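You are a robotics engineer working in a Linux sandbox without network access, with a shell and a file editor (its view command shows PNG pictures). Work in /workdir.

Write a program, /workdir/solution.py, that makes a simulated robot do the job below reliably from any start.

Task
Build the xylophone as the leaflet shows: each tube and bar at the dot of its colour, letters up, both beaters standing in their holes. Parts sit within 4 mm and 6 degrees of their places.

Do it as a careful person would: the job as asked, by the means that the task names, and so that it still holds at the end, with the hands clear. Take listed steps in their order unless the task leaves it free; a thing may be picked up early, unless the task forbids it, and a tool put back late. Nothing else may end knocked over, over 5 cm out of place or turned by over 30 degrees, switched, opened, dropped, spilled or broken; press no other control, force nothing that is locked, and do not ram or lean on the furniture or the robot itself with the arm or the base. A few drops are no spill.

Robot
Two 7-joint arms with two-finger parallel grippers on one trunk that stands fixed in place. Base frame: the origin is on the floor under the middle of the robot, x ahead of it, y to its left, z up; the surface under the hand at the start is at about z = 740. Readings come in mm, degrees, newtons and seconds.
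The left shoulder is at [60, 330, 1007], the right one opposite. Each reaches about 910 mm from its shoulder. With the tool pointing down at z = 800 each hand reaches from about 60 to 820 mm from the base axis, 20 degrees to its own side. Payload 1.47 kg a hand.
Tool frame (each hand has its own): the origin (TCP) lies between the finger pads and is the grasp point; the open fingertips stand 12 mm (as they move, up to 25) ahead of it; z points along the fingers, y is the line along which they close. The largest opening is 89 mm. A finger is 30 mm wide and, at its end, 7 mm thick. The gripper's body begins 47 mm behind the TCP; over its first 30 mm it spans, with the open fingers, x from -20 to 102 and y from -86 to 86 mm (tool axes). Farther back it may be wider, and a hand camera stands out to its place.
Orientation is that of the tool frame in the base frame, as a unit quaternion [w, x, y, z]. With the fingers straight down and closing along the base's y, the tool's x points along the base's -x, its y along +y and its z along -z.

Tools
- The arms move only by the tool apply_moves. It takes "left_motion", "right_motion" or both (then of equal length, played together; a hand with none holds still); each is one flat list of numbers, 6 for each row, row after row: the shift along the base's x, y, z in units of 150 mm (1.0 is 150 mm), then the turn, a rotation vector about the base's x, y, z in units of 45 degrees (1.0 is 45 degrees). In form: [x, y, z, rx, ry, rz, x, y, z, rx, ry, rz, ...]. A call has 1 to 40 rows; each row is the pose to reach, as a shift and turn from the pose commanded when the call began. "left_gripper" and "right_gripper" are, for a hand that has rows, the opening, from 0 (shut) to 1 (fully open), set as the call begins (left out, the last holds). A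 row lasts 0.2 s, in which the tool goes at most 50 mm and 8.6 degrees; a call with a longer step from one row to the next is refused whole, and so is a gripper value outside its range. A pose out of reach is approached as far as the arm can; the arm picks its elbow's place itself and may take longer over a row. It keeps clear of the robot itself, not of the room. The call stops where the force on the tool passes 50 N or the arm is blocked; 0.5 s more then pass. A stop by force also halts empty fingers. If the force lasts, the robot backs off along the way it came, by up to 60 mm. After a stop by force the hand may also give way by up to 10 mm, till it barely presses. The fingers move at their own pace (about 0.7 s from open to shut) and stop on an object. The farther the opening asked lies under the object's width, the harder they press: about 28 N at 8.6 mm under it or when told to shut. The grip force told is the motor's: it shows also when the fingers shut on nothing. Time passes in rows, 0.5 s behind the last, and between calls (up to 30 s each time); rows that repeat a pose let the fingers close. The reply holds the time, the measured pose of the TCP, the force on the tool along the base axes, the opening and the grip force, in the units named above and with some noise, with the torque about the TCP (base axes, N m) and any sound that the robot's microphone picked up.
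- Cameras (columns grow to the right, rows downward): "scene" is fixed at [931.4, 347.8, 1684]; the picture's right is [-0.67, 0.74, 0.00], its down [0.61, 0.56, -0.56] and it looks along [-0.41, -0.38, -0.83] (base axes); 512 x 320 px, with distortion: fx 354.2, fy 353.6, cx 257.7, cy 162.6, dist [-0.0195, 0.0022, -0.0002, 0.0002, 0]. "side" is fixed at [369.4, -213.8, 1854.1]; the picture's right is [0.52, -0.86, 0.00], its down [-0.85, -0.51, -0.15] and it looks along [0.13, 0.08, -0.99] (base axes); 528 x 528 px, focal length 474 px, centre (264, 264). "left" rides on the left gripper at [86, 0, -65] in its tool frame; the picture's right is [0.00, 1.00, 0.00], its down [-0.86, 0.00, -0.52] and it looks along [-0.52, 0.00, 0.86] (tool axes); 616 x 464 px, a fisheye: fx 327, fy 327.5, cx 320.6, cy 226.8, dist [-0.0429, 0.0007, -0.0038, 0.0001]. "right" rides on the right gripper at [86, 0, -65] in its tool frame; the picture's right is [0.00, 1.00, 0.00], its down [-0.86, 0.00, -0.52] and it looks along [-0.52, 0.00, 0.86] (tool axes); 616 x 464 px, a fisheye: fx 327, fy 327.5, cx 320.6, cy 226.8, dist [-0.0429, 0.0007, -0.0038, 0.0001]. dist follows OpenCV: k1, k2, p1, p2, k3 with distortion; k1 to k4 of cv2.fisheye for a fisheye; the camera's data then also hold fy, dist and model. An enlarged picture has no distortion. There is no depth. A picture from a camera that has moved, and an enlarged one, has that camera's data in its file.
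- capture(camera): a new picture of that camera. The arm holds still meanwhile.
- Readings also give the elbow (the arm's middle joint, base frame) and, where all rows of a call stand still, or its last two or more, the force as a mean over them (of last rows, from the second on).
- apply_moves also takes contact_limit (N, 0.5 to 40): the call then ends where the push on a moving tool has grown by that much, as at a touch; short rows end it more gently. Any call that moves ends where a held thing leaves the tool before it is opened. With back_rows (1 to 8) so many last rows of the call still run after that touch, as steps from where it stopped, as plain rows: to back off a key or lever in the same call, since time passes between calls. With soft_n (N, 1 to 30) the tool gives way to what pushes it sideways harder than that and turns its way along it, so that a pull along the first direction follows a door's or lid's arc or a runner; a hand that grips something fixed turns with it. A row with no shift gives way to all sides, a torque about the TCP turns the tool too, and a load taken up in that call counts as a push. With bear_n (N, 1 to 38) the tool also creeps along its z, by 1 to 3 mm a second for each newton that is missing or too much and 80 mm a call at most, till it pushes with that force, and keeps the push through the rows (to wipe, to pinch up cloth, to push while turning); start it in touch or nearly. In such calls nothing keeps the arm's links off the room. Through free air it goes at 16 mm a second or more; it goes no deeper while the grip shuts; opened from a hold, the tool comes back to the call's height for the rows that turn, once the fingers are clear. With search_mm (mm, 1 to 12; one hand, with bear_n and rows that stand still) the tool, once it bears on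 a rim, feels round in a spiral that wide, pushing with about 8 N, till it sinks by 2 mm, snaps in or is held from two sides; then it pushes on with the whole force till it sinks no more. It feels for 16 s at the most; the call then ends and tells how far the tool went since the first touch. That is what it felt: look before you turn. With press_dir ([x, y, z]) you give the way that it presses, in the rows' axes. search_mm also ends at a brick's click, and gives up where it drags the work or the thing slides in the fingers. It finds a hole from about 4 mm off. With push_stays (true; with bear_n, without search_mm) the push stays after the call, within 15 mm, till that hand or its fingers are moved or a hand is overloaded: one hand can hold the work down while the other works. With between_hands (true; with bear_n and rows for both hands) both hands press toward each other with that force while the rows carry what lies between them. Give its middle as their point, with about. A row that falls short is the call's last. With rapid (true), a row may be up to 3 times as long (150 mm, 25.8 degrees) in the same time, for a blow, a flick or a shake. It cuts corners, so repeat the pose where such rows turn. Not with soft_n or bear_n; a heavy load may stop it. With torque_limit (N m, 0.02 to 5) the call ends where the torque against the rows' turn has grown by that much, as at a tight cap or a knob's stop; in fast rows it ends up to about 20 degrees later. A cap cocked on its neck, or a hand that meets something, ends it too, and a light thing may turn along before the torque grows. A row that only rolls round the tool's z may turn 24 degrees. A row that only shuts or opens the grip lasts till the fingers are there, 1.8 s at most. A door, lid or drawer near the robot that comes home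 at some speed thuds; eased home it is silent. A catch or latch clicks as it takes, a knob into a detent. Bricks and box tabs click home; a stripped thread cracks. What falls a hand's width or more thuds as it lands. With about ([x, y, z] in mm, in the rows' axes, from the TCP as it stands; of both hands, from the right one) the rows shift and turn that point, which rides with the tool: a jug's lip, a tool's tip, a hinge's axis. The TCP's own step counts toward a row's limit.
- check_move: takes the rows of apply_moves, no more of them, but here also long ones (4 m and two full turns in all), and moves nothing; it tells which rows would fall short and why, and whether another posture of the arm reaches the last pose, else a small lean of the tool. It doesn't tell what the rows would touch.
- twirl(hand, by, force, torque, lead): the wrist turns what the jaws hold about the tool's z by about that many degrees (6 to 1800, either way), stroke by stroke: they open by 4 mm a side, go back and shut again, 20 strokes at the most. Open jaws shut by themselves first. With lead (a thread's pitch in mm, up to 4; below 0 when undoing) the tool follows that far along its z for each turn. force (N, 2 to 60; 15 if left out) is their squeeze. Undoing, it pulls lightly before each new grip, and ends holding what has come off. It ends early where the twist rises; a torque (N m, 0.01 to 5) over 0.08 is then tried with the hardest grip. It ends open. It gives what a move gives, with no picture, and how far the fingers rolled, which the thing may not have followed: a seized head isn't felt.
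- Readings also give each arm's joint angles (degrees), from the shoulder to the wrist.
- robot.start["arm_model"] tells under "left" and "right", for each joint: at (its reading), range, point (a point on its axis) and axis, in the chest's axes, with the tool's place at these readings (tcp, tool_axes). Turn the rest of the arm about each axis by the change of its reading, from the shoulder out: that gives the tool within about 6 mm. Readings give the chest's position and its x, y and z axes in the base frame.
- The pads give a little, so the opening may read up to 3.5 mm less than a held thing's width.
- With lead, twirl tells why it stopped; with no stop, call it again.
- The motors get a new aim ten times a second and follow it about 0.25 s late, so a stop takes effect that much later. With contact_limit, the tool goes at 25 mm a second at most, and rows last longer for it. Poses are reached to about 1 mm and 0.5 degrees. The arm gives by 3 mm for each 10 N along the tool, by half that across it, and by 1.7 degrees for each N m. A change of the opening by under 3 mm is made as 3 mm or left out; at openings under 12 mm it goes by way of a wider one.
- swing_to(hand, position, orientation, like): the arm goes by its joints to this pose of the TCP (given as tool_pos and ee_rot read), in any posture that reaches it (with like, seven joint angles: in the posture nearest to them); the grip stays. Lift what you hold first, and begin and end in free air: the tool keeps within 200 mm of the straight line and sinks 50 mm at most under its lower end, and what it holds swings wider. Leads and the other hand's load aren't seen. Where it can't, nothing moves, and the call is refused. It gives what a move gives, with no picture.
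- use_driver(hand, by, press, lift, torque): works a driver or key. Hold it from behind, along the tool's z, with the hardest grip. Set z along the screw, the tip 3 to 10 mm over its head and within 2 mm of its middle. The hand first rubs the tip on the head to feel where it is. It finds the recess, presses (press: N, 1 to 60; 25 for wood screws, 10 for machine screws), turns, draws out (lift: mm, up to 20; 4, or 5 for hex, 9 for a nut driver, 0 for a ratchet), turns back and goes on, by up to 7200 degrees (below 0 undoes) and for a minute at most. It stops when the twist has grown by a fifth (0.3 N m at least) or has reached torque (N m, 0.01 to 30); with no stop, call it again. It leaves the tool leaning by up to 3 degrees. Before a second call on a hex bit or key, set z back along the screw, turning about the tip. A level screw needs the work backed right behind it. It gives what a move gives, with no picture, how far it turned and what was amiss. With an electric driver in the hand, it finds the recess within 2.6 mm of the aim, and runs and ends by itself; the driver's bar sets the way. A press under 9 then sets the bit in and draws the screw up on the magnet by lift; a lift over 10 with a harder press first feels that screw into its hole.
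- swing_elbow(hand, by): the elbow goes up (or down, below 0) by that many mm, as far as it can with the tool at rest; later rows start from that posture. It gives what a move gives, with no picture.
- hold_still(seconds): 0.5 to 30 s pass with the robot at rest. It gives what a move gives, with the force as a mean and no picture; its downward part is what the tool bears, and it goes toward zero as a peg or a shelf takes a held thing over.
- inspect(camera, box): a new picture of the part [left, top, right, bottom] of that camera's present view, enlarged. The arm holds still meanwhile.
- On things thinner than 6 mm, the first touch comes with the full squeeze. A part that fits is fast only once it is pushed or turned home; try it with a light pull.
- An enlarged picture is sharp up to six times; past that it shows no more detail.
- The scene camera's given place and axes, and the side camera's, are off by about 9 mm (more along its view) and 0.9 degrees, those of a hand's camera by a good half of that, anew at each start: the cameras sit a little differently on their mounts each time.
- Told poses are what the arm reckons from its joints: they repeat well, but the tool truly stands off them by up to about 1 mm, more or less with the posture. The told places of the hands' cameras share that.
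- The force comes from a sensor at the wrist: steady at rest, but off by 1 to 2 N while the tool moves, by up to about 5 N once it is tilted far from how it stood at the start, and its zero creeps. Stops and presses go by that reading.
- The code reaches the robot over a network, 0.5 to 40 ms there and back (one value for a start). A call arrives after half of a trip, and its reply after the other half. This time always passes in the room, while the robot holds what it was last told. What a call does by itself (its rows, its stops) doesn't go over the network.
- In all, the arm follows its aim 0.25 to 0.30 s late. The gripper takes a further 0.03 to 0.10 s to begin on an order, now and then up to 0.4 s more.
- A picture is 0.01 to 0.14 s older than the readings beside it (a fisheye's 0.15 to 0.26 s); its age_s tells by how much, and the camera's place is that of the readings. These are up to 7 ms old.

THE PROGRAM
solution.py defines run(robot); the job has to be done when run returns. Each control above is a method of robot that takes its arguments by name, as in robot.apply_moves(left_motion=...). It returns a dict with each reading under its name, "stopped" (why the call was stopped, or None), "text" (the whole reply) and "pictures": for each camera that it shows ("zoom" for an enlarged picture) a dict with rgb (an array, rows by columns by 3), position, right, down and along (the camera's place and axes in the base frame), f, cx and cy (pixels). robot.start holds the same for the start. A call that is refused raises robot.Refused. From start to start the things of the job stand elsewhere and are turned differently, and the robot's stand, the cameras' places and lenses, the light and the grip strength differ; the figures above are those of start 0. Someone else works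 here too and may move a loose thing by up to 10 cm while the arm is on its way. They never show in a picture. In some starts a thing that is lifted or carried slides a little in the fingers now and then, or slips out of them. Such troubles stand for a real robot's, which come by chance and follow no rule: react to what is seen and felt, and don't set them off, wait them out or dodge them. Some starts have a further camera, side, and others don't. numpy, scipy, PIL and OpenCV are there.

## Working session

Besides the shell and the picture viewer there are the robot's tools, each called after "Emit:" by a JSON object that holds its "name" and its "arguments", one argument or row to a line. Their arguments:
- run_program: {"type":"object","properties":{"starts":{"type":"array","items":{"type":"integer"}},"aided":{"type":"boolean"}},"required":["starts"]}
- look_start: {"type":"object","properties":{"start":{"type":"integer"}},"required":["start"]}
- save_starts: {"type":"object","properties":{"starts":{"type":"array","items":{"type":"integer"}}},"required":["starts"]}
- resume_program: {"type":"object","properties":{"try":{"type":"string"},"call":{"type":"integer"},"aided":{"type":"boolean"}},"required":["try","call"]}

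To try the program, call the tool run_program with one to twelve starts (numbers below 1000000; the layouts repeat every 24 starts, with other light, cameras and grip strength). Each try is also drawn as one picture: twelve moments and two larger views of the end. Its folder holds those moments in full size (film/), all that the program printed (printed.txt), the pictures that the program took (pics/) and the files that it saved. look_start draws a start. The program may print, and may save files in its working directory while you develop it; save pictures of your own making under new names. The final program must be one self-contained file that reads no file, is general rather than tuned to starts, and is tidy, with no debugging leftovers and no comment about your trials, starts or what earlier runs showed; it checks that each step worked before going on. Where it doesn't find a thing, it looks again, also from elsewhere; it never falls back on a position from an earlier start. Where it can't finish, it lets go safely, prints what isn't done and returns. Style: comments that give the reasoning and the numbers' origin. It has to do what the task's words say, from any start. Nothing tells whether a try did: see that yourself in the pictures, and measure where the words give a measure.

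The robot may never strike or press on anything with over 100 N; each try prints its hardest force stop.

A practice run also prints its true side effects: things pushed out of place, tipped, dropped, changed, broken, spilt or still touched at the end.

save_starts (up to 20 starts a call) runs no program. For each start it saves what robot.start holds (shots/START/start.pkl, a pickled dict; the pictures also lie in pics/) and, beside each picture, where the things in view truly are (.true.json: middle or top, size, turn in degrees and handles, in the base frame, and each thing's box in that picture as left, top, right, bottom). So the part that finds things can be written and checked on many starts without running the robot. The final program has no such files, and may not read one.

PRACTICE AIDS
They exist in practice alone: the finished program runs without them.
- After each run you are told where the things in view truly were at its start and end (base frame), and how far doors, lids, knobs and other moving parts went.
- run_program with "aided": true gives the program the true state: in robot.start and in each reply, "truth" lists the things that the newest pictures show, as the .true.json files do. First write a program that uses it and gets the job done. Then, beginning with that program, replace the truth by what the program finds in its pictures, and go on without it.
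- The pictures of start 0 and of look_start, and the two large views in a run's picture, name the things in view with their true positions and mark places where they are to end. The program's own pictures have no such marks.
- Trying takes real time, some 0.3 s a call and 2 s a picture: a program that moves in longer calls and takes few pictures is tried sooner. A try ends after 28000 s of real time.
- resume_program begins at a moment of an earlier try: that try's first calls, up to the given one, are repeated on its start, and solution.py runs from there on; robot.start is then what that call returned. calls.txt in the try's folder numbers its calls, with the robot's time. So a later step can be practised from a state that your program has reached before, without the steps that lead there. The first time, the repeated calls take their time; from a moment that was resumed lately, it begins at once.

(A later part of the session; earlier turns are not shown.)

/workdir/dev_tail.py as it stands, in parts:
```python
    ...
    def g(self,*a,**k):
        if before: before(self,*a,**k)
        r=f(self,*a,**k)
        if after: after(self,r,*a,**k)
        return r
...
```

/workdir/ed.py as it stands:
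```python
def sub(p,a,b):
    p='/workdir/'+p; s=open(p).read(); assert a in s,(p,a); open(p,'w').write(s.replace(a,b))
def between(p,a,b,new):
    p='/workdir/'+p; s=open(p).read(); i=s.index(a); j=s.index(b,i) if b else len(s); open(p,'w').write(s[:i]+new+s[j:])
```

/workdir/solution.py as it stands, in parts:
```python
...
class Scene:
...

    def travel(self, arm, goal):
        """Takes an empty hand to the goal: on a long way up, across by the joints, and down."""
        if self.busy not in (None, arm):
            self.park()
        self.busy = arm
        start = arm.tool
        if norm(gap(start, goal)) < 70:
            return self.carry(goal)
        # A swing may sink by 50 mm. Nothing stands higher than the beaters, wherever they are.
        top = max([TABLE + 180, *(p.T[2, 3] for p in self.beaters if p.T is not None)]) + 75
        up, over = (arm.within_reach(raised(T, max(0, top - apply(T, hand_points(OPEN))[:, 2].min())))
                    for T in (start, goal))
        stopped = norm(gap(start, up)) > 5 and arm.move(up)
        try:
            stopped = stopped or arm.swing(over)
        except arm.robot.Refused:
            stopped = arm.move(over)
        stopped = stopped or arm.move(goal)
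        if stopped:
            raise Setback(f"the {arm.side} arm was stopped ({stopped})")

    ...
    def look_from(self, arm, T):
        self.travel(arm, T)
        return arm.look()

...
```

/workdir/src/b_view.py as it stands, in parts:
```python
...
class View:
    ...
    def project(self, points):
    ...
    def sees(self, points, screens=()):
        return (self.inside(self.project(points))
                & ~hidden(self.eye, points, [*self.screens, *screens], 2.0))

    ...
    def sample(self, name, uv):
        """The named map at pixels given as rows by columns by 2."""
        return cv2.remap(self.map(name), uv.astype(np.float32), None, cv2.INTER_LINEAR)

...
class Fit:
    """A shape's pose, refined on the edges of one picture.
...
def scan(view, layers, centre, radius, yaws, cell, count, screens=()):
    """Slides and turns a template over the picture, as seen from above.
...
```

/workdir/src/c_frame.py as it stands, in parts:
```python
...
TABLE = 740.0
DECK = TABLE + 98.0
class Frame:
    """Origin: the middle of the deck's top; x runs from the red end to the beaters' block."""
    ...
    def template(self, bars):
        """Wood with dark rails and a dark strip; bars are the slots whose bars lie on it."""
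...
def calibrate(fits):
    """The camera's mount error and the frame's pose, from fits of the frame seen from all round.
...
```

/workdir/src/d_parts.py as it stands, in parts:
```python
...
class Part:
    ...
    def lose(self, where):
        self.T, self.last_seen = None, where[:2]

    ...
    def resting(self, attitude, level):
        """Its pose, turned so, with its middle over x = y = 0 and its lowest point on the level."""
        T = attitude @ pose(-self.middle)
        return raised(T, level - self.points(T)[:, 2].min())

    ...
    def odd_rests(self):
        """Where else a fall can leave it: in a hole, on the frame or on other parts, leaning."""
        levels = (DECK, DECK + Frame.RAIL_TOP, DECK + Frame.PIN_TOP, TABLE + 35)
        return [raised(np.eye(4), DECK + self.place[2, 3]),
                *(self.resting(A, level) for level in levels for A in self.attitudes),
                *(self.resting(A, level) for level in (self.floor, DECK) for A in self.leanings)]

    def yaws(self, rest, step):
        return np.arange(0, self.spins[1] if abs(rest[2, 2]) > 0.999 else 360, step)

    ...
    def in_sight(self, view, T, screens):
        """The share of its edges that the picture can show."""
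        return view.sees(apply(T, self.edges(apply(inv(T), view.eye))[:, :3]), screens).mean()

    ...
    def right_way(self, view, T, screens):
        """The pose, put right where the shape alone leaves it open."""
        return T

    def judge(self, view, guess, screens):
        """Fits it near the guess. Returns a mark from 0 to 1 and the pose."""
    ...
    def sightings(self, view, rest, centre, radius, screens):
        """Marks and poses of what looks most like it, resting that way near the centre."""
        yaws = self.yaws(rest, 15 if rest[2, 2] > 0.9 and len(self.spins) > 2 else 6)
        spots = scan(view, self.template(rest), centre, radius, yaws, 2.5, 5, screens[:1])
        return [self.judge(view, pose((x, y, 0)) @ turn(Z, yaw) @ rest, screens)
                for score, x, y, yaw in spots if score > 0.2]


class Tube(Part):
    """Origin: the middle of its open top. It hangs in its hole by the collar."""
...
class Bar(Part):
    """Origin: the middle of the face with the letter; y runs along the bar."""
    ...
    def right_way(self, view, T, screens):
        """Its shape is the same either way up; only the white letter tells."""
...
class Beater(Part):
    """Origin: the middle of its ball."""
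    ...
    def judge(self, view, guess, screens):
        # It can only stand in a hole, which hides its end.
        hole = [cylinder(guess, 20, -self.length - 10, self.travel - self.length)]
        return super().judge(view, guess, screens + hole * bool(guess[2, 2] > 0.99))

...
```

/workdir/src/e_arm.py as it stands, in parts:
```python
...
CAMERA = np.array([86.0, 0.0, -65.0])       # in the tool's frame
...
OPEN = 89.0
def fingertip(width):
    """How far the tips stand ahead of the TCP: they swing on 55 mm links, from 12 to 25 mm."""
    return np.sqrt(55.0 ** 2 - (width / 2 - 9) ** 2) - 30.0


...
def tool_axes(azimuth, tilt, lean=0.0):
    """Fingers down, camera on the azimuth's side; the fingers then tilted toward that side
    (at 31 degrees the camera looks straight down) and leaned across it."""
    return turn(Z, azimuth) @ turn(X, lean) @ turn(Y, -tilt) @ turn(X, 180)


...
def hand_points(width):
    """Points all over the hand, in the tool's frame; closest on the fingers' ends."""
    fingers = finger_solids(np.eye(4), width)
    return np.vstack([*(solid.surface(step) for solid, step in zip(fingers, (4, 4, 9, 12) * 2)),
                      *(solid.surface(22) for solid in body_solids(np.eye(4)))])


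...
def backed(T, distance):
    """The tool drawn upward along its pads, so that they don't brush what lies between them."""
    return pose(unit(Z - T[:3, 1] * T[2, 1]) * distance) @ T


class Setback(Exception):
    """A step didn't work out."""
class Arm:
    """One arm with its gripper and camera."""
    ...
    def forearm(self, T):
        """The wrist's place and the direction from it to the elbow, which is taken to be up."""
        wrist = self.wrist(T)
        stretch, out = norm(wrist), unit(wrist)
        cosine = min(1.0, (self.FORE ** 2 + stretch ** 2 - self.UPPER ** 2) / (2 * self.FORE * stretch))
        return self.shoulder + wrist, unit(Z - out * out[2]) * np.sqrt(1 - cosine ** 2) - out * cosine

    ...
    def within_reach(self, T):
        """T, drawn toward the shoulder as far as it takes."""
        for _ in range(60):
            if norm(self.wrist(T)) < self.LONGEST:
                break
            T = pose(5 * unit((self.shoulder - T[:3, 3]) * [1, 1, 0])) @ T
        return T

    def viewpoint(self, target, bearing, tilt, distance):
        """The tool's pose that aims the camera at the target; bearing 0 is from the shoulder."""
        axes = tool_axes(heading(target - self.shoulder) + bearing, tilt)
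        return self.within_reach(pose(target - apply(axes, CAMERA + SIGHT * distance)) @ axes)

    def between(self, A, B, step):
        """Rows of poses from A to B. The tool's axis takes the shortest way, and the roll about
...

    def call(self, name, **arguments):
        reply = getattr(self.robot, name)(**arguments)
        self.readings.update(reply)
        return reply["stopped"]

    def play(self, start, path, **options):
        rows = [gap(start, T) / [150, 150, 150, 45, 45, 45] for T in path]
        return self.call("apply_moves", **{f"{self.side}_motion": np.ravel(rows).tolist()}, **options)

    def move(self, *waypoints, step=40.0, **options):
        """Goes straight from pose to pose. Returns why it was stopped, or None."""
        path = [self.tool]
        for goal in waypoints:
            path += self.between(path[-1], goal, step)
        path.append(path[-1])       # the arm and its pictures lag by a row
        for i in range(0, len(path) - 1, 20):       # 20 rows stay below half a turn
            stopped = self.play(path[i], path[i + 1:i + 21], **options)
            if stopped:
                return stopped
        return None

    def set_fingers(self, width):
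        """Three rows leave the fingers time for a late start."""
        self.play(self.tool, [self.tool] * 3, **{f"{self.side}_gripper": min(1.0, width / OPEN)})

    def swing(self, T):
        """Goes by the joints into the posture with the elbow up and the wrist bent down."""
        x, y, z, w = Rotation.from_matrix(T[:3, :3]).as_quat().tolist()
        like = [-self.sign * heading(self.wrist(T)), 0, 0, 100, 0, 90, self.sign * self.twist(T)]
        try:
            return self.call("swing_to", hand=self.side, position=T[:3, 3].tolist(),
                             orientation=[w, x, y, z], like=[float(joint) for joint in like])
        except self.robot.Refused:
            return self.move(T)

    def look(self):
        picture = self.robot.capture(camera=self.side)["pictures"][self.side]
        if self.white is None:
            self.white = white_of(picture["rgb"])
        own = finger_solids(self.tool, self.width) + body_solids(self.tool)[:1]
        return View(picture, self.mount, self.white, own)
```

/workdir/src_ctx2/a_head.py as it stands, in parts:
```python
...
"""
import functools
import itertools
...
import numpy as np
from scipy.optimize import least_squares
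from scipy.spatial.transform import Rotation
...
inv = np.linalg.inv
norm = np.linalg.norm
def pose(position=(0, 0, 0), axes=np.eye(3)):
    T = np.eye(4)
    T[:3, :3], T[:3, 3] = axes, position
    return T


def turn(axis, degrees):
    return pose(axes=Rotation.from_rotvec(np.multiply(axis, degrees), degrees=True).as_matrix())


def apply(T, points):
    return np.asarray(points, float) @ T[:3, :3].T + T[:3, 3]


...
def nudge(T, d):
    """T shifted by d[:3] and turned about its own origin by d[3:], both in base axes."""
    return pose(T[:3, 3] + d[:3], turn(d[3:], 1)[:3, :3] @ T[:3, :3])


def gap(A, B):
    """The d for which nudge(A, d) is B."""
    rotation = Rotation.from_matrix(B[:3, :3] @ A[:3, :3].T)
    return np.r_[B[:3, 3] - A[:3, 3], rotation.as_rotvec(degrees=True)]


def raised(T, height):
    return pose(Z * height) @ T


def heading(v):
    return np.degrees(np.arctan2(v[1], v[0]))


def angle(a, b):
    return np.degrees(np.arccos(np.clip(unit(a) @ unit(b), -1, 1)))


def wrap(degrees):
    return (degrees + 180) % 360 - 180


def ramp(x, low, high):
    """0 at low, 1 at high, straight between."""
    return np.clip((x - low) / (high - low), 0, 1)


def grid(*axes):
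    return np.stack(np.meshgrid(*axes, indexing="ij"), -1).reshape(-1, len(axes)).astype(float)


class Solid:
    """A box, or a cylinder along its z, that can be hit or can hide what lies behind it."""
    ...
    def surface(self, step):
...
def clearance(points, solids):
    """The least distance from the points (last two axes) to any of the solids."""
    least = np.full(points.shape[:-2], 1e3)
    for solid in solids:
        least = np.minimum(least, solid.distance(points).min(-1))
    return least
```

```bash
cd /workdir && cat > src/f_plan.py <<'E'


# ---------------------------------------------------------------- choosing a grip

HOVER = 60.0        # above the grip: the fingers are clear and the camera is close
SLACKEN = 6.0       # the fingers open by this much to let go; bars lie only 14 mm apart
MIDDLE = np.array([600.0, 0.0, DECK])       # of the part of the table that the hands can serve

# The tool's pose at the part and the fingers' opening on the way there. Then either a grip and
# whether it takes the part directly to its place, or the shift by which the part is dragged.
Plan = namedtuple("Plan", "cost arm tool opening grip direct drag", defaults=(None, False, None))
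# The part's pose when it is down, and how far above that it may be, or is to be, let go.
Put = namedtuple("Put", "cost goal drop")


def room(arm, poses, width, solids):
    """The least distance of the hand and the forearm (55 mm in radius) from the solids."""
    wrist, back = arm.forearm(poses[0])
    ends = np.array([poses[0][:3, 3], wrist])
    near = [solid for solid in solids if solid.distance(ends).min() < 200]
    return min(clearance(np.vstack([apply(T, hand_points(round(width))) for T in poses]), near),
               clearance(wrist + np.outer([0, 70, 140], back), near) - 55)


def cheapest(options, examine, bound=np.inf):
    """Examines (least possible cost, option) pairs in turn till none can beat the best."""
    best = None
    for least, option in sorted(options, key=lambda pair: pair[0]):
        if least >= bound:
            break
        result = examine(least, option, bound)
        if result and result.cost < bound:
            best, bound = result, result.cost
    return best


def effort(arm, start, T, lift):
    """The arm's strain at T and above it. Turning costs a little, so that a choice is kept."""
    strain = arm.strain(T)
    if strain == np.inf:
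        return strain
    return max(strain, arm.strain(raised(T, lift))) + norm(gap(start, T)[3:]) / 150


def reluctance(part, T):
    """What has failed once would likely fail again."""
    return 4 * sum(norm(gap(T, missed)) < 20 for missed in part.missed)


def best_pick(arm, part, grip, solids, bound):
    def examine(cost, T, _):
        for opening in (grip.span + 16, grip.span + 8):
            free = room(arm, [backed(T, d) for d in (0, 18, 40, 80)], opening, solids)
            if free > 1.5 and room(arm, [T], grip.span, solids) > 0.5:
                cost += 2 * ramp(free, 6, 1.5) + ramp(opening - grip.span, 16, 8) + reluctance(part, T)
                return Plan(cost, arm, T, opening, grip)
        return None

    poses = [part.T @ turn(Z, spin) @ inv(grip.T) for spin in part.spins]
    return cheapest([(effort(arm, arm.tool, T, part.lift), T) for T in poses], examine, bound)


def best_put(arm, start, part, grip, puts, solids, bound=np.inf):
    """The best of the puts, spun as suits the arm and let go as low as the hand has room for."""
    def examine(cost, put, _):
        for drop in np.arange(0, put.drop + 0.1, 2):
            T = raised(put.goal, drop) @ inv(grip.T)
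            if all(room(arm, [backed(T, d)], grip.span + SLACKEN, solids) > 1.5 for d in (0, 12, 30, 60)):
                return Put(cost + drop / 5, put.goal, drop)
        return None

    options = []
    for spin in part.spins:
        spun = turn(Z, spin)
        hand = spun @ inv(grip.T)
        options += [(put.cost + effort(arm, start, put.goal @ hand, part.travel + 10),
                     put._replace(goal=put.goal @ spun)) for put in puts if put.cost < bound]
    return cheapest(options, examine, bound)


def best_drag(arm, part, solids):
    """A way to draw the part into the open, with the shut fingers' tips pressed on its top."""
    points, middle = part.points(part.T), apply(part.T, part.middle)
    top = np.r_[middle[:2], points[norm((points - middle)[:, :2], axis=1) < 10, 2].max()]
    along = heading(np.linalg.svd(points - points.mean(0), full_matrices=False)[2][0])
    # What it rests on is not in its way.
    beside = [s for s in solids if s.surface(500)[:, 2].max() > points[:, 2].min() + 6]

    def gaps(shift):
        return np.minimum(clearance((points + shift)[:, None], beside), 50)

    def examine(cost, option, _):
        T, shift = option
        way = [pose(shift * t) @ T for t in (0, 0.5, 1)]
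        if room(arm, way, 0, solids) > 2 and room(arm, [backed(T, HOVER)], 40, solids) > 2:
            return Plan(cost + reluctance(part, T), arm, T, 40, drag=shift)
        return None

    shifts = []
    for yaw, distance in itertools.product(along + np.arange(0, 360, 22.5), (20, 48)):
        shift = turn(Z, yaw)[:3, 0] * distance
        if all(gaps(shift * t).min() > min(0, gaps(0).min()) - 2 for t in (0.25, 0.5, 1)):
            outlying = norm(np.maximum(np.abs(middle + shift - MIDDLE)[:2] - (140, 400), 0))
            shifts.append(((50 - gaps(shift).mean()) / 2 + outlying / 5, shift))
    options = []
    for yaw, tilt in itertools.product(along + np.arange(0, 360, 30), (0, 31, 50, -20)):
        T = pose(top) @ tool_axes(yaw, tilt) @ pose((13 * np.sign(tilt), 0, -fingertip(0)))
        options += [(cost + abs(tilt) / 60 + effort(arm, arm.tool, T, HOVER), (T, shift))
                    for cost, shift in shifts]
    return cheapest(options, examine)
E
cat > src/g_scene.py <<'E'


# ---------------------------------------------------------------- where things are

SURE = 0.8          # true fits mostly get marks above this
FAIR = 0.72         # look-alikes stay below this
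LIKELY = 0.6        # worth a closer look
# Where parts may be set down: well inside the table's edges and before the leaflet.
CELL = 4.0
CELLS = grid(np.arange(460, 690, CELL), np.arange(-400, 401, CELL), [TABLE]).reshape(-1, 201, 3)


def table(top):
    return Solid(np.eye(4), (0, -900, 0), (1200, 900, top))


class Scene:
    """Keeps track of the frame and the parts, and takes the hands round them."""

    def __init__(self, robot):
        readings = dict(robot.start)
        self.left, self.right = Arm(robot, readings, "left"), Arm(robot, readings, "right")
        self.frame = Frame()
        self.tubes, self.bars = [Tube(i) for i in range(6)], [Bar(i) for i in range(6)]
        self.beaters = [Beater(0), Beater(1)]
        self.parts = [*self.tubes, *self.bars, *self.beaters]
        self.block = []                         # the wooden block in which the beaters come
        self.even = np.zeros(CELLS.shape[:2])   # how far round each cell no edge was seen
        self.arm = None                         # the one that is away from home

    def solids(self, without=None):
        solids = [] if self.frame.T is None else self.frame.solids(self.frame.T)
        for part in self.parts:
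            if part is not without and part.T is not None:
                solids += part.solids(part.T)
        return solids + self.block

    def obstacles(self, part):
        """Also the table, as high as the boards on it (5 mm) unless the part lies lower."""
        lowest = TABLE + 5 if part.T is None else part.points(part.T)[:, 2].min()
        return [*self.solids(part), table(np.clip(lowest, TABLE, TABLE + 5))]

    # ------------------------------------------------------------ getting about

    def go(self, *waypoints, **options):
        stopped = self.arm.move(*waypoints, **options)
        if stopped:
            raise Setback(f"the {self.arm.side} arm was stopped: {stopped}")

    def carry(self, goal, load=()):
        """Takes hand and load to the goal, no higher than keeps them 15 mm clear on the way."""
        arm = self.arm
        points = np.vstack([hand_points(round(arm.width))[::3], *(solid.surface(8) for solid in load)])
        solids = [*self.solids(), table(TABLE + 25)]        # for low things that aren't known
        way = [arm.tool, *arm.between(arm.tool, goal, 16)]
        heights = []
        for T in way:
            near = [solid for solid in solids if solid.distance(T[:3, 3]) < 300]
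            clear = (h for h in range(0, 300, 8) if clearance(apply(T, points) + Z * h, near) > 15)
            heights.append(T[2, 3] + next(clear, 300))
        # Rise a step early and sink a step late, and don't dip between two obstacles.
        heights = maximum_filter1d(heights, 3)
        heights = np.minimum(np.maximum.accumulate(heights), np.maximum.accumulate(heights[::-1])[::-1])
        self.go(*(arm.within_reach(raised(T, z - T[2, 3])) for T, z in zip(way, heights)), goal, step=24)

    def travel(self, arm, goal):
        """Takes an empty hand to the goal: on a long way up, across by the joints, and down."""
        if self.arm not in (None, arm):
            self.park()
        self.arm = arm
        if norm(gap(arm.tool, goal)) < 70:
            return self.carry(goal)
        # A swing may sink by 50 mm. Nothing stands higher than the beaters, wherever they are.
        top = max([TABLE + 180, *(p.T[2, 3] for p in self.beaters if p.T is not None)]) + 75
        up, over = (arm.within_reach(raised(T, max(0, top - apply(T, hand_points(OPEN))[:, 2].min())))
                    for T in (arm.tool, goal))
        if norm(gap(arm.tool, up)) > 5:
            self.go(up)
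        if arm.swing(over):
            raise Setback(f"the {arm.side} arm was stopped on its way")
        self.go(goal)

    def park(self):
        if self.arm:
            self.travel(self.arm, self.arm.home)
            self.arm = None

    def look_at(self, target, distance, tilt=31, bearing=0, arm=None):
        """A picture from that far, or from higher where the hand has no room."""
        if arm is None:
            near = self.left if target[1] > 0 else self.right
            arm = self.arm if self.arm and target[1] * self.arm.sign > -100 else near
        T = arm.viewpoint(np.asarray(target, float), bearing * arm.sign, tilt, distance)
        while room(arm, [T], OPEN, self.solids()) < 25:
            T = arm.within_reach(raised(T, 15))
        self.travel(arm, T)
        return arm.look()

    # ------------------------------------------------------------ the frame

    def fit_frame(self, view, guess, screens=()):
        slack = [10, 10, 10, 1.5, 1.5, 4]       # enough for a camera not yet calibrated
        for reach in (8, 3):
            built_in = [s for part in self.parts if part.seated for s in part.solids(guess @ part.place)]
            fit = Fit(view, self.frame, guess, slack, reach, [*screens, *built_in])
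            guess = fit.T
        return fit

    def spot_frame(self, view, screens=()):
        """The frame's fit, wherever it stands in the picture; None if it isn't there."""
        layers = self.frame.template([bar.slot for bar in self.bars if bar.seated])
        fits = [self.fit_frame(view, pose((x, y, DECK)) @ turn(Z, yaw + half), screens)
                for _, x, y, yaw in scan(view, layers, MIDDLE, 280, np.arange(0, 360, 4), 4, 6)
                for half in (0, 180)]
        best = max(fits, key=lambda fit: fit.support * ramp(fit.count, 0, 100))
        return best if best.support > 0.77 and best.count > 80 else None

    def set_frame(self, T):
        self.frame.T = T
        for part in self.parts:
            if part.seated:
                part.T = T @ part.place

    def find_frame(self, arm):
        for x, y, height in ((590, 120, 380), (540, 20, 320), (680, 40, 340), (600, 250, 340)):
            fit = self.spot_frame(self.look_at((x, y * arm.sign, DECK), height, arm=arm))
            if fit:
                return self.set_frame(fit.T)
        raise Setback("the frame wasn't found")

    def calibrate_camera(self, arm):
        """The frame is seen from all round; what is left over is the camera's mount error."""
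        for _ in range(3):
            if self.frame.T is None:
                self.find_frame(arm)
            fits = []
            for bearing, tilt, distance in ((70, 31, 240), (-40, 52, 250), (-70, 31, 240), (0, 15, 260)):
                view = self.look_at(self.frame.T[:3, 3], distance, tilt, bearing, arm)
                fit = self.fit_frame(view, self.frame.T)
                if fit.support < 0.77:
                    fit = self.spot_frame(view)
                if fit:
                    fits.append(fit)
                    self.frame.T = fit.T
            if len(fits) >= 3:
                mount, T, misfit = calibrate(fits)
                if misfit < 1.0:
                    arm.mount = mount
                    return self.set_frame(T)
            self.frame.T = None
        raise Setback(f"the {arm.side} camera couldn't be calibrated")

    def follow_frame(self, view, screens=()):
        """Measures the frame anew. Returns False if it is seen not to be where it was."""
        screens = [*screens, *(s for p in self.parts if p.T is not None for s in p.solids(p.T))]
        level = pose((*self.frame.T[:2, 3], DECK)) @ turn(Z, heading(self.frame.T[:3, 0]))
        fit = Fit(view, self.frame, level, [2, 2, 0.5, 0.1, 0.1, 1], 3, screens)
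        if fit.count > 60 and fit.support > 0.6:
            self.set_frame(fit.T)
        return fit.count <= 60 or fit.support > 0.6

    # ------------------------------------------------------------ the parts

    def spot(self, view, part, centre, radius, rests, mistaken=()):
        """The part's best sighting in the picture, as (mark, pose)."""
        screens = self.solids(part)
        twins = [solid for other in self.parts if other is not part and other.stuff == part.stuff
                 and other.T is not None for solid in other.solids(other.T)]
        best = (0.0, None)
        for rest in rests:
            for mark, T in part.sightings(view, rest, centre, radius, screens):
                middle = apply(T, part.middle)
                if (mark > best[0] and clearance(middle[None], twins) > 6
                        and screens[0].distance(T[:3, 3]) > 0       # not inside the frame
                        and all(norm(middle - wrong) > 15 for wrong in mistaken)):
                    best = (mark, T)
            if best[0] > SURE + 0.05:
                break
        return best

    def note_even_spots(self, view):
        seen = view.sees(CELLS.reshape(-1, 3), self.solids()[:1]).reshape(self.even.shape)
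        even = seen & (view.sample("uneven", view.project(CELLS)) < 0.5)
        self.even = np.maximum(self.even, CELL * cv2.distanceTransform(np.uint8(even), cv2.DIST_L2, 5))

    def survey(self, arm, parts, spots):
        """Looks straight down on the spots and keeps the best sighting of each part."""
        marks = dict.fromkeys(parts, LIKELY)
        for x, y in spots:
            view = self.look_at((x, y, TABLE), 370, arm=arm)
            self.note_even_spots(view)
            for part in parts:
                if marks[part] < SURE + 0.1:
                    mark, T = self.spot(view, part, view.eye, 290, part.rests()[:2])
                    if mark > marks[part]:
                        marks[part], part.T = mark, T

    def note_block(self):
        """It is 160 by 50 by 45 mm, with the beaters 80 mm apart along its middle."""
        if all(beater.T is not None for beater in self.beaters):
            a, b = (apply(beater.T, beater.leads[0]) for beater in self.beaters)
            if abs(norm(b - a) - 80) < 15:
                T = pose((*(a + b)[:2] / 2, TABLE)) @ turn(Z, heading(b - a))
                self.block = [Solid(T, (-82, -27, 0), (82, 27, 45))]

    def search(self, part):
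        """Looks for the part all over the table, beginning where it was last."""
        spots = sorted(grid([500, 700], [-380, -190, 0, 190, 380]), key=lambda s: norm(s - part.last_seen))
        mistaken = []
        for x, y in [part.last_seen, *spots]:
            view = self.look_at((x, y, TABLE), 370)
            self.note_even_spots(view)
            for _ in range(2):
                mark, T = self.spot(view, part, view.eye, 250, part.rests() + part.odd_rests(), mistaken)
                if mark < LIKELY:
                    break
                # A look-alike doesn't hold up when it is seen nearer and from another side.
                part.T = T
                if self.look_closely(self.look_at(part.points(T).mean(0), 220, 40), part) > FAIR:
                    return
                mistaken.append(apply(T, part.middle))
                part.T = None
        raise Setback("it wasn't found")

    def look_closely(self, view, wanted):
        """Measures the wanted part and its neighbours anew, and returns the wanted one's mark."""
        centre = apply(wanted.T, wanted.middle)
        for part in [p for p in self.parts if p is not wanted and not p.seated] + [wanted]:
            mark, T, rests, screens = 0.0, None, part.rests(), self.solids(part)
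            if part.T is not None:
                middle = apply(part.T, part.middle)
                if part is not wanted and (norm(middle - centre) > 170
                                           or part.in_sight(view, part.T, screens) < 0.7):
                    continue
                mark, T = part.judge(view, part.T, screens)
                rests.insert(0, pose(-middle * [1, 1, 0]) @ part.T)
            if mark < SURE:
                again = self.spot(view, part, centre if T is None else middle, 130, rests)
                if again[0] > mark + 0.05:
                    mark, T = again
            if mark > (LIKELY if part is wanted else SURE):
                part.T = T
            elif part.T is not None and (part is wanted or mark < 0.35):
                part.lose(middle)
        if mark > LIKELY and norm((wanted.T - self.frame.T @ wanted.place)[:3, 3]) < 10:
            self.check(view, wanted)
        return mark

    def check(self, view, part):
        """Notes whether the part is seen to sit in its place, within the 4 mm and 6 degrees."""
        self.follow_frame(view)
        place, screens = self.frame.T @ part.place, self.solids(part)
        fit = Fit(view, part, place, [3, 3, 4, 3, 3, 3], 4, screens)
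        T, centre = part.right_way(view, fit.T, screens), part.leads.mean(0) / 2
        part.seated = bool(fit.support > 0.65 and norm(apply(T, centre) - apply(place, centre)) < 3.5
                           and norm(gap(place, T)[3:]) < 4.5)
        part.T = place if part.seated else T
E
cat > src/h_job.py <<'E'


# ---------------------------------------------------------------- the job

ATTEMPTS = 14       # for each part; one that has fallen may take three to four
TOUCH = 5           # N; the force reading is off by up to 2 N while the tool moves


class Job(Scene):
    """Takes the parts to their places one by one."""

    def __init__(self, robot):
        super().__init__(robot)
        self.grip = None        # how the hand at work holds its part

    # ------------------------------------------------------------ planning

    def places(self, part):
        """Puts in its place, where it may be let go once it is 8 mm in."""
        return [Put(cost, self.frame.T @ part.place @ lean, min(30, part.travel - 8))
                for cost, lean in part.leeway]

    def stands(self, arm, part):
        """Puts on even, open spots of the table, turned so that the next grip comes easily."""
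        solids, puts = self.solids(part), []
        here = arm.tool[:3, 3] if part.T is None else part.T[:3, 3]
        costs = (6 * ramp(self.even, 30, 12) + norm(CELLS - here, axis=2) / 150
                 + 6 * ramp(clearance(CELLS[:, :, None] + Z * 20, solids), 130, 30))
        for _ in range(6):
            best = np.unravel_index(costs.argmin(), costs.shape)
            spot, facing = CELLS[best], heading(arm.shoulder - CELLS[best])
            for cost, attitude in part.stands:
                rest = part.resting(attitude, TABLE + 5)
                for yaw in part.yaws(rest, 30):
                    T = pose(spot * [1, 1, 0]) @ turn(Z, yaw) @ rest
                    points = part.points(T)
                    free = clearance(points, solids)
                    if free > 12 and (np.abs(points - MIDDLE)[:, :2] < (190, 460)).all():
                        askew = abs(abs(wrap(yaw - facing)) - 50) / 30 * (rest[2, 2] < 0.1)
                        puts.append(Put(costs[best] + cost + askew + 4 * ramp(free, 60, 12), T, 6))
            costs[norm(CELLS - spot, axis=2) < 70] = np.inf
        return puts

    def plan(self, part):
        """Directly to its place if one grip serves at both ends. Else it is set down for a new
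        grip, and if there is no room for any grip, it is dragged."""
        solids = self.obstacles(part)
        arms = [self.left, self.right][::1 if part.T[1, 3] > -60 else -1]

        def examine(cost, option, bound):
            arm, grip, puts = option
            pick = best_pick(arm, part, grip, solids, bound - cost)
            put = pick and best_put(arm, pick.tool, part, grip, puts, solids, bound - cost - pick.cost)
            return put and pick._replace(cost=cost + pick.cost + put.cost)

        # To line a part up, the camera has to look down on it.
        grips, places = part.grips(), self.places(part)
        sighted = [g for g in grips if angle(apply(inv(g.T), CAMERA) - part.leads.mean(0), Z) < 50]
        plan = cheapest([(grip.cost + 6 * (arm is arms[1]), (arm, grip, places))
                         for arm in arms for grip in sighted], examine)
        if plan:
            return plan._replace(direct=True)
        for arm in arms:
            stands = self.stands(arm, part)
            plan = plan or cheapest([(grip.cost, (arm, grip, stands)) for grip in grips], examine)
        plan = plan or best_drag(arms[0], part, solids) or best_drag(arms[1], part, solids)
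        if plan is None:
            raise Setback("no hand has room and reach to take it")
        return plan

    # ------------------------------------------------------------ taking a part

    def approach(self, part):
        """Brings a hand over the part and returns the plan, or None if the part is in its place.

        The part may be moved while the arm is on its way, so the last look comes last.
        """
        seen_from = None
        for _ in range(8):
            if part.T is None:
                self.search(part)
            if part.seated:
                return None
            plan = self.plan(part)
            hover = plan.arm.within_reach(backed(plan.tool, HOVER))
            if seen_from is not None and plan.arm is self.arm and norm(gap(seen_from, hover)) < 18:
                return plan
            self.travel(plan.arm, hover, plan.opening)
            self.look_closely(self.arm.look(), part)
            seen_from = None if part.T is None else hover
            if part.T is None:
                part.missed.append(plan.tool)
        raise Setback("it couldn't be seen clearly")

    def pick(self, part, plan):
        arm = self.arm
        part.missed.append(plan.tool)
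        self.go(backed(plan.tool, 32), opening=plan.opening)
        touched = arm.move(plan.tool, step=5, contact_limit=TOUCH + 1)
        if norm(gap(arm.tool, plan.tool)[:3]) > 5:
            raise Setback("the fingers met something on the way down")
        if touched:         # the tips come forward as they shut
            self.go(raised(arm.tool, 2))
        arm.set_fingers(0)
        if abs(arm.width - plan.grip.span) > 8:
            raise Setback(f"the fingers shut to {arm.width:.0f} mm, not {plan.grip.span:.0f}")
        # The fingers centre the part between them.
        astray = (inv(arm.tool) @ part.T - plan.grip.T)[:3, 3]
        self.grip = plan.grip._replace(T=pose(astray * [1, 0, 1]) @ plan.grip.T)
        part.missed.pop()
        part.lose(part.T[:3, 3])
        self.go(raised(arm.tool, part.lift), step=15)

    def drag(self, part, plan):
        """The pads hold better than the table, so the part comes along under the fingertips."""
        arm = self.arm
        arm.set_fingers(0)
        self.go(backed(plan.tool, 14))
        if not arm.move(raised(plan.tool, -8), step=2, contact_limit=TOUCH):
            raise Setback("the fingertips didn't meet it")
        self.go(pose(plan.drag) @ arm.tool, step=5, bear_n=6, press_dir=[0, 0, -1])
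        part.T = pose(plan.drag) @ part.T
        self.go(backed(arm.tool, HOVER))

    # ------------------------------------------------------------ with the part in hand

    def measure_grip(self, view, part):
        """Where the part is in the fingers now. It can only slide and turn between the pads."""
        tool = self.arm.tool

        def fit(guess):
            return Fit(view, part, tool @ guess, part.play, 3, axes=tool[:3, :3])

        def mark(fit):      # a beater's ball alone would fit at any angle
            return fit.support * ramp(fit.count, 0, 60)

        best = fit(self.grip.T)
        if mark(best) < SURE:
            slides = grid(np.arange(-12, 13, 6), [0], [-5, 0, 5, 10], [0], np.arange(-30, 31, 5), [0])
            other = max((fit(nudge(self.grip.T, slide)) for slide in slides), key=mark)
            if mark(other) > mark(best) + 0.08:
                best = other
        if mark(best) < 0.55:
            raise Setback("it isn't seen well in the fingers")
        self.grip = self.grip._replace(T=inv(tool) @ best.T)

    def steer(self, goal, **options):
        """Takes the held part straight to that pose. Returns whether it touched something."""
        stopped = self.arm.move(goal @ inv(self.grip.T), **options)
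        if not self.arm.holds:
            raise Setback("it slipped out of the fingers")
        return bool(stopped)

    def choose_put(self, part, puts):
        put = best_put(self.arm, self.arm.tool, part, self.grip, puts, self.obstacles(part))
        if put is None:
            raise Setback("it can't be put there as it is held")
        return put

    def hover(self, part, put, height):
        """Carries the part to that height over its goal and measures it there."""
        self.carry(self.arm.within_reach(raised(put.goal, height) @ inv(self.grip.T)),
                   part.solids(self.grip.T))
        if not self.arm.holds:
            raise Setback("it slipped out of the fingers")
        view = self.arm.look()
        self.measure_grip(view, part)
        return view

    def line_up(self, part, height):
        """Holds the part over its place, measuring both in one picture. Returns the put."""
        put = self.choose_put(part, self.places(part))
        for _ in range(4):
            view = self.hover(part, put, part.travel + height)
            load = part.solids(self.arm.tool @ self.grip.T)
            if not self.follow_frame(view, load):
                self.go(self.arm.within_reach(raised(self.arm.tool, 130)))
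                fit = self.spot_frame(self.arm.look(), part.solids(self.arm.tool @ self.grip.T))
                if fit is None:
                    raise Setback("the frame isn't seen where it was")
                self.set_frame(fit.T)
            put = self.choose_put(part, self.places(part))
            if norm(gap(self.arm.tool @ self.grip.T, raised(put.goal, part.travel + height))) < 4 + height / 3:
                break
        return put

    def feel_way_in(self, part, put):
        """Tries gently to enter, each time where the hole most likely is after the misses so far.

        The arm lands up to 0.5 mm off its aim, which is most of the clearance.
        """
        entry = raised(put.goal, part.travel)
        spots = grid(np.arange(-6, 6.1, 0.5), np.arange(-6, 6.1, 0.5), [0]) * part.clearance
        odds = np.exp(-(norm(spots, axis=1) / (3 * part.clearance)) ** 2)
        for _ in range(8):
            aim = pose(spots[odds.argmax()]) @ entry
            odds[odds.argmax()] /= 2
            self.steer(raised(aim, 7))
            self.steer(raised(aim, 4))
            if not self.steer(raised(aim, -8), step=1.5, contact_limit=TOUCH):
                return True
            tried = (apply(self.arm.tool @ self.grip.T, part.leads) - apply(entry, part.leads)).mean(0)
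            odds *= 0.15 + ramp(norm((spots - tried)[:, :2], axis=1) / part.clearance, 0.5, 1.5)
        return False

    def insert(self, part):
        self.line_up(part, 50)      # from here a part clears the pins, even if the frame has moved
        for _ in range(3):
            put = self.line_up(part, 10)
            if self.feel_way_in(part, put):
                # On from where it went in. Should it bind, it slides home once it is let go.
                T = self.arm.tool @ self.grip.T
                self.steer(raised(T, put.goal[2, 3] + put.drop - T[2, 3]), step=4, contact_limit=TOUCH + 1)
                self.let_go(part)
                return self.check(self.arm.look(), part)
        raise Setback("it doesn't go in")

    def set_down(self, part):
        """Sets the held part on the table, or as gently as can be right where it is."""
        try:
            stands = self.stands(self.arm, part)
            self.hover(part, self.choose_put(part, stands), 45)
            goal = self.choose_put(part, stands).goal
            self.carry(raised(goal, 15) @ inv(self.grip.T), part.solids(self.grip.T))
        except Setback:
            if not self.arm.holds:
                raise
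        T = self.arm.tool @ self.grip.T
        self.steer(raised(T, TABLE - 6 - part.points(T)[:, 2].min()), step=3, contact_limit=TOUCH)
        self.let_go(part)

    def let_go(self, part):
        arm = self.arm
        part.T, self.grip = arm.tool @ self.grip.T, None
        arm.set_fingers(arm.width + SLACKEN + 1)        # the opening reads a little low in a hold
        self.go(backed(arm.tool, 28), step=10)
        self.go(arm.within_reach(backed(arm.tool, 30)))

    def recover(self, part):
        """After a setback: leaves the hand empty and in free air."""
        arm = self.arm
        if self.grip and arm.holds:
            with contextlib.suppress(Setback):
                return self.set_down(part)
        if self.grip:
            part.lose((arm.tool @ self.grip.T)[:3, 3])
            self.grip = None
        if arm:
            arm.set_fingers(max(arm.width + SLACKEN, 36))
            arm.move(arm.within_reach(backed(arm.tool, HOVER)))

    # ------------------------------------------------------------ the whole

    def install(self, part):
        """Works on the part till it is seen in its place, or three approaches in a row fail."""
        fruitless = 0
        for _ in range(ATTEMPTS):
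            if part.seated or fruitless == 3:
                return
            fruitless += 1
            try:
                plan = self.approach(part)
                fruitless = 0
                if plan and plan.grip:
                    self.pick(part, plan)
                    (self.insert if plan.direct else self.set_down)(part)
                elif plan:
                    self.drag(part, plan)
            except Setback as setback:
                print(f"{part.name}: {setback}")
                self.recover(part)

    def inspect(self):
        """A last look at all that shows from above; the tubes were checked before they were covered."""
        view = self.look_at(self.frame.T[:3, 3], 300)
        for part in self.bars + self.beaters:
            if part.seated:
                self.check(view, part)

    def build(self):
        for arm in (self.left, self.right):
            arm.swing(arm.home)
        self.calibrate_camera(self.right)
        self.survey(self.right, self.bars, ((540, -300), (720, -300)))
        self.calibrate_camera(self.left)
        self.survey(self.left, self.tubes + self.beaters, ((500, 170), (500, 360), (690, 280)))
        self.note_block()
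        for _ in range(2):
            for part in self.parts:
                if part not in self.bars or self.tubes[part.slot].seated:      # a bar covers its hole
                    self.install(part)
            self.inspect()
            if all(part.seated for part in self.parts):
                break


def run(robot):
    job = Job(robot)
    for step in (job.build, job.park):
        try:
            step()
        except Setback as setback:
            print(setback)
    missing = [part.name for part in job.parts if not part.seated]
    print("Not in place: " + ", ".join(missing) if missing else "The xylophone is built.")
E
python3 - <<'E'
from ed import *
sub('src/a_head.py','import functools','import contextlib\nimport functools')
sub('src/a_head.py','from scipy.optimize','from scipy.ndimage import maximum_filter1d\nfrom scipy.optimize')
between('src/e_arm.py','    def call(self','    def swing','''    def call(self, name, **arguments):
        reply = getattr(self.robot, name)(**arguments)
        self.readings.update(reply)
        return reply["stopped"] and reply["stopped"].split(";")[0]

    def play(self, start, path, opening=None, **options):
        rows = [gap(start, T) / [150, 150, 150, 45, 45, 45] for T in path]
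        if opening is not None:
            options[f"{self.side}_gripper"] = min(1.0, float(opening) / OPEN)
        return self.call("apply_moves", **{f"{self.side}_motion": np.ravel(rows).tolist()}, **options)

    def move(self, *waypoints, step=40.0, **options):
        """Goes straight from pose to pose. Returns why it was stopped, or None."""
        path = [self.tool]
        for goal in waypoints:
            if norm(gap(path[-1], goal)) > 0.01 or len(path) == 1:
                path += self.between(path[-1], goal, step)
        path.append(path[-1])       # the arm and its pictures lag by a row
        for i in range(0, len(path) - 1, 22):       # 22 rows stay below half a turn
            stopped = self.play(path[i], path[i + 1:i + 23], **options)
            if stopped:
                return stopped
        return None

    def set_fingers(self, opening):
        """Three rows leave the fingers time for a late start."""
        self.play(self.tool, [self.tool] * 3, opening)

''')
sub('src/g_scene.py','''    def travel(self, arm, goal):''','''    def travel(self, arm, goal, opening):''')
sub('src/g_scene.py','''            return self.carry(goal)
''','''            self.carry(goal)
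            if abs(arm.width - opening) > 10:
                arm.set_fingers(opening)
            return
''')
sub('src/g_scene.py','''        self.go(goal)

''','''        self.go(goal, opening=opening)

''')
sub('src/g_scene.py','self.travel(self.arm, self.arm.home)','self.travel(self.arm, self.arm.home, OPEN)')
sub('src/g_scene.py','''        self.travel(arm, T)
''','''        self.travel(arm, T, OPEN)
''')
E
```

```text
(no output)
```

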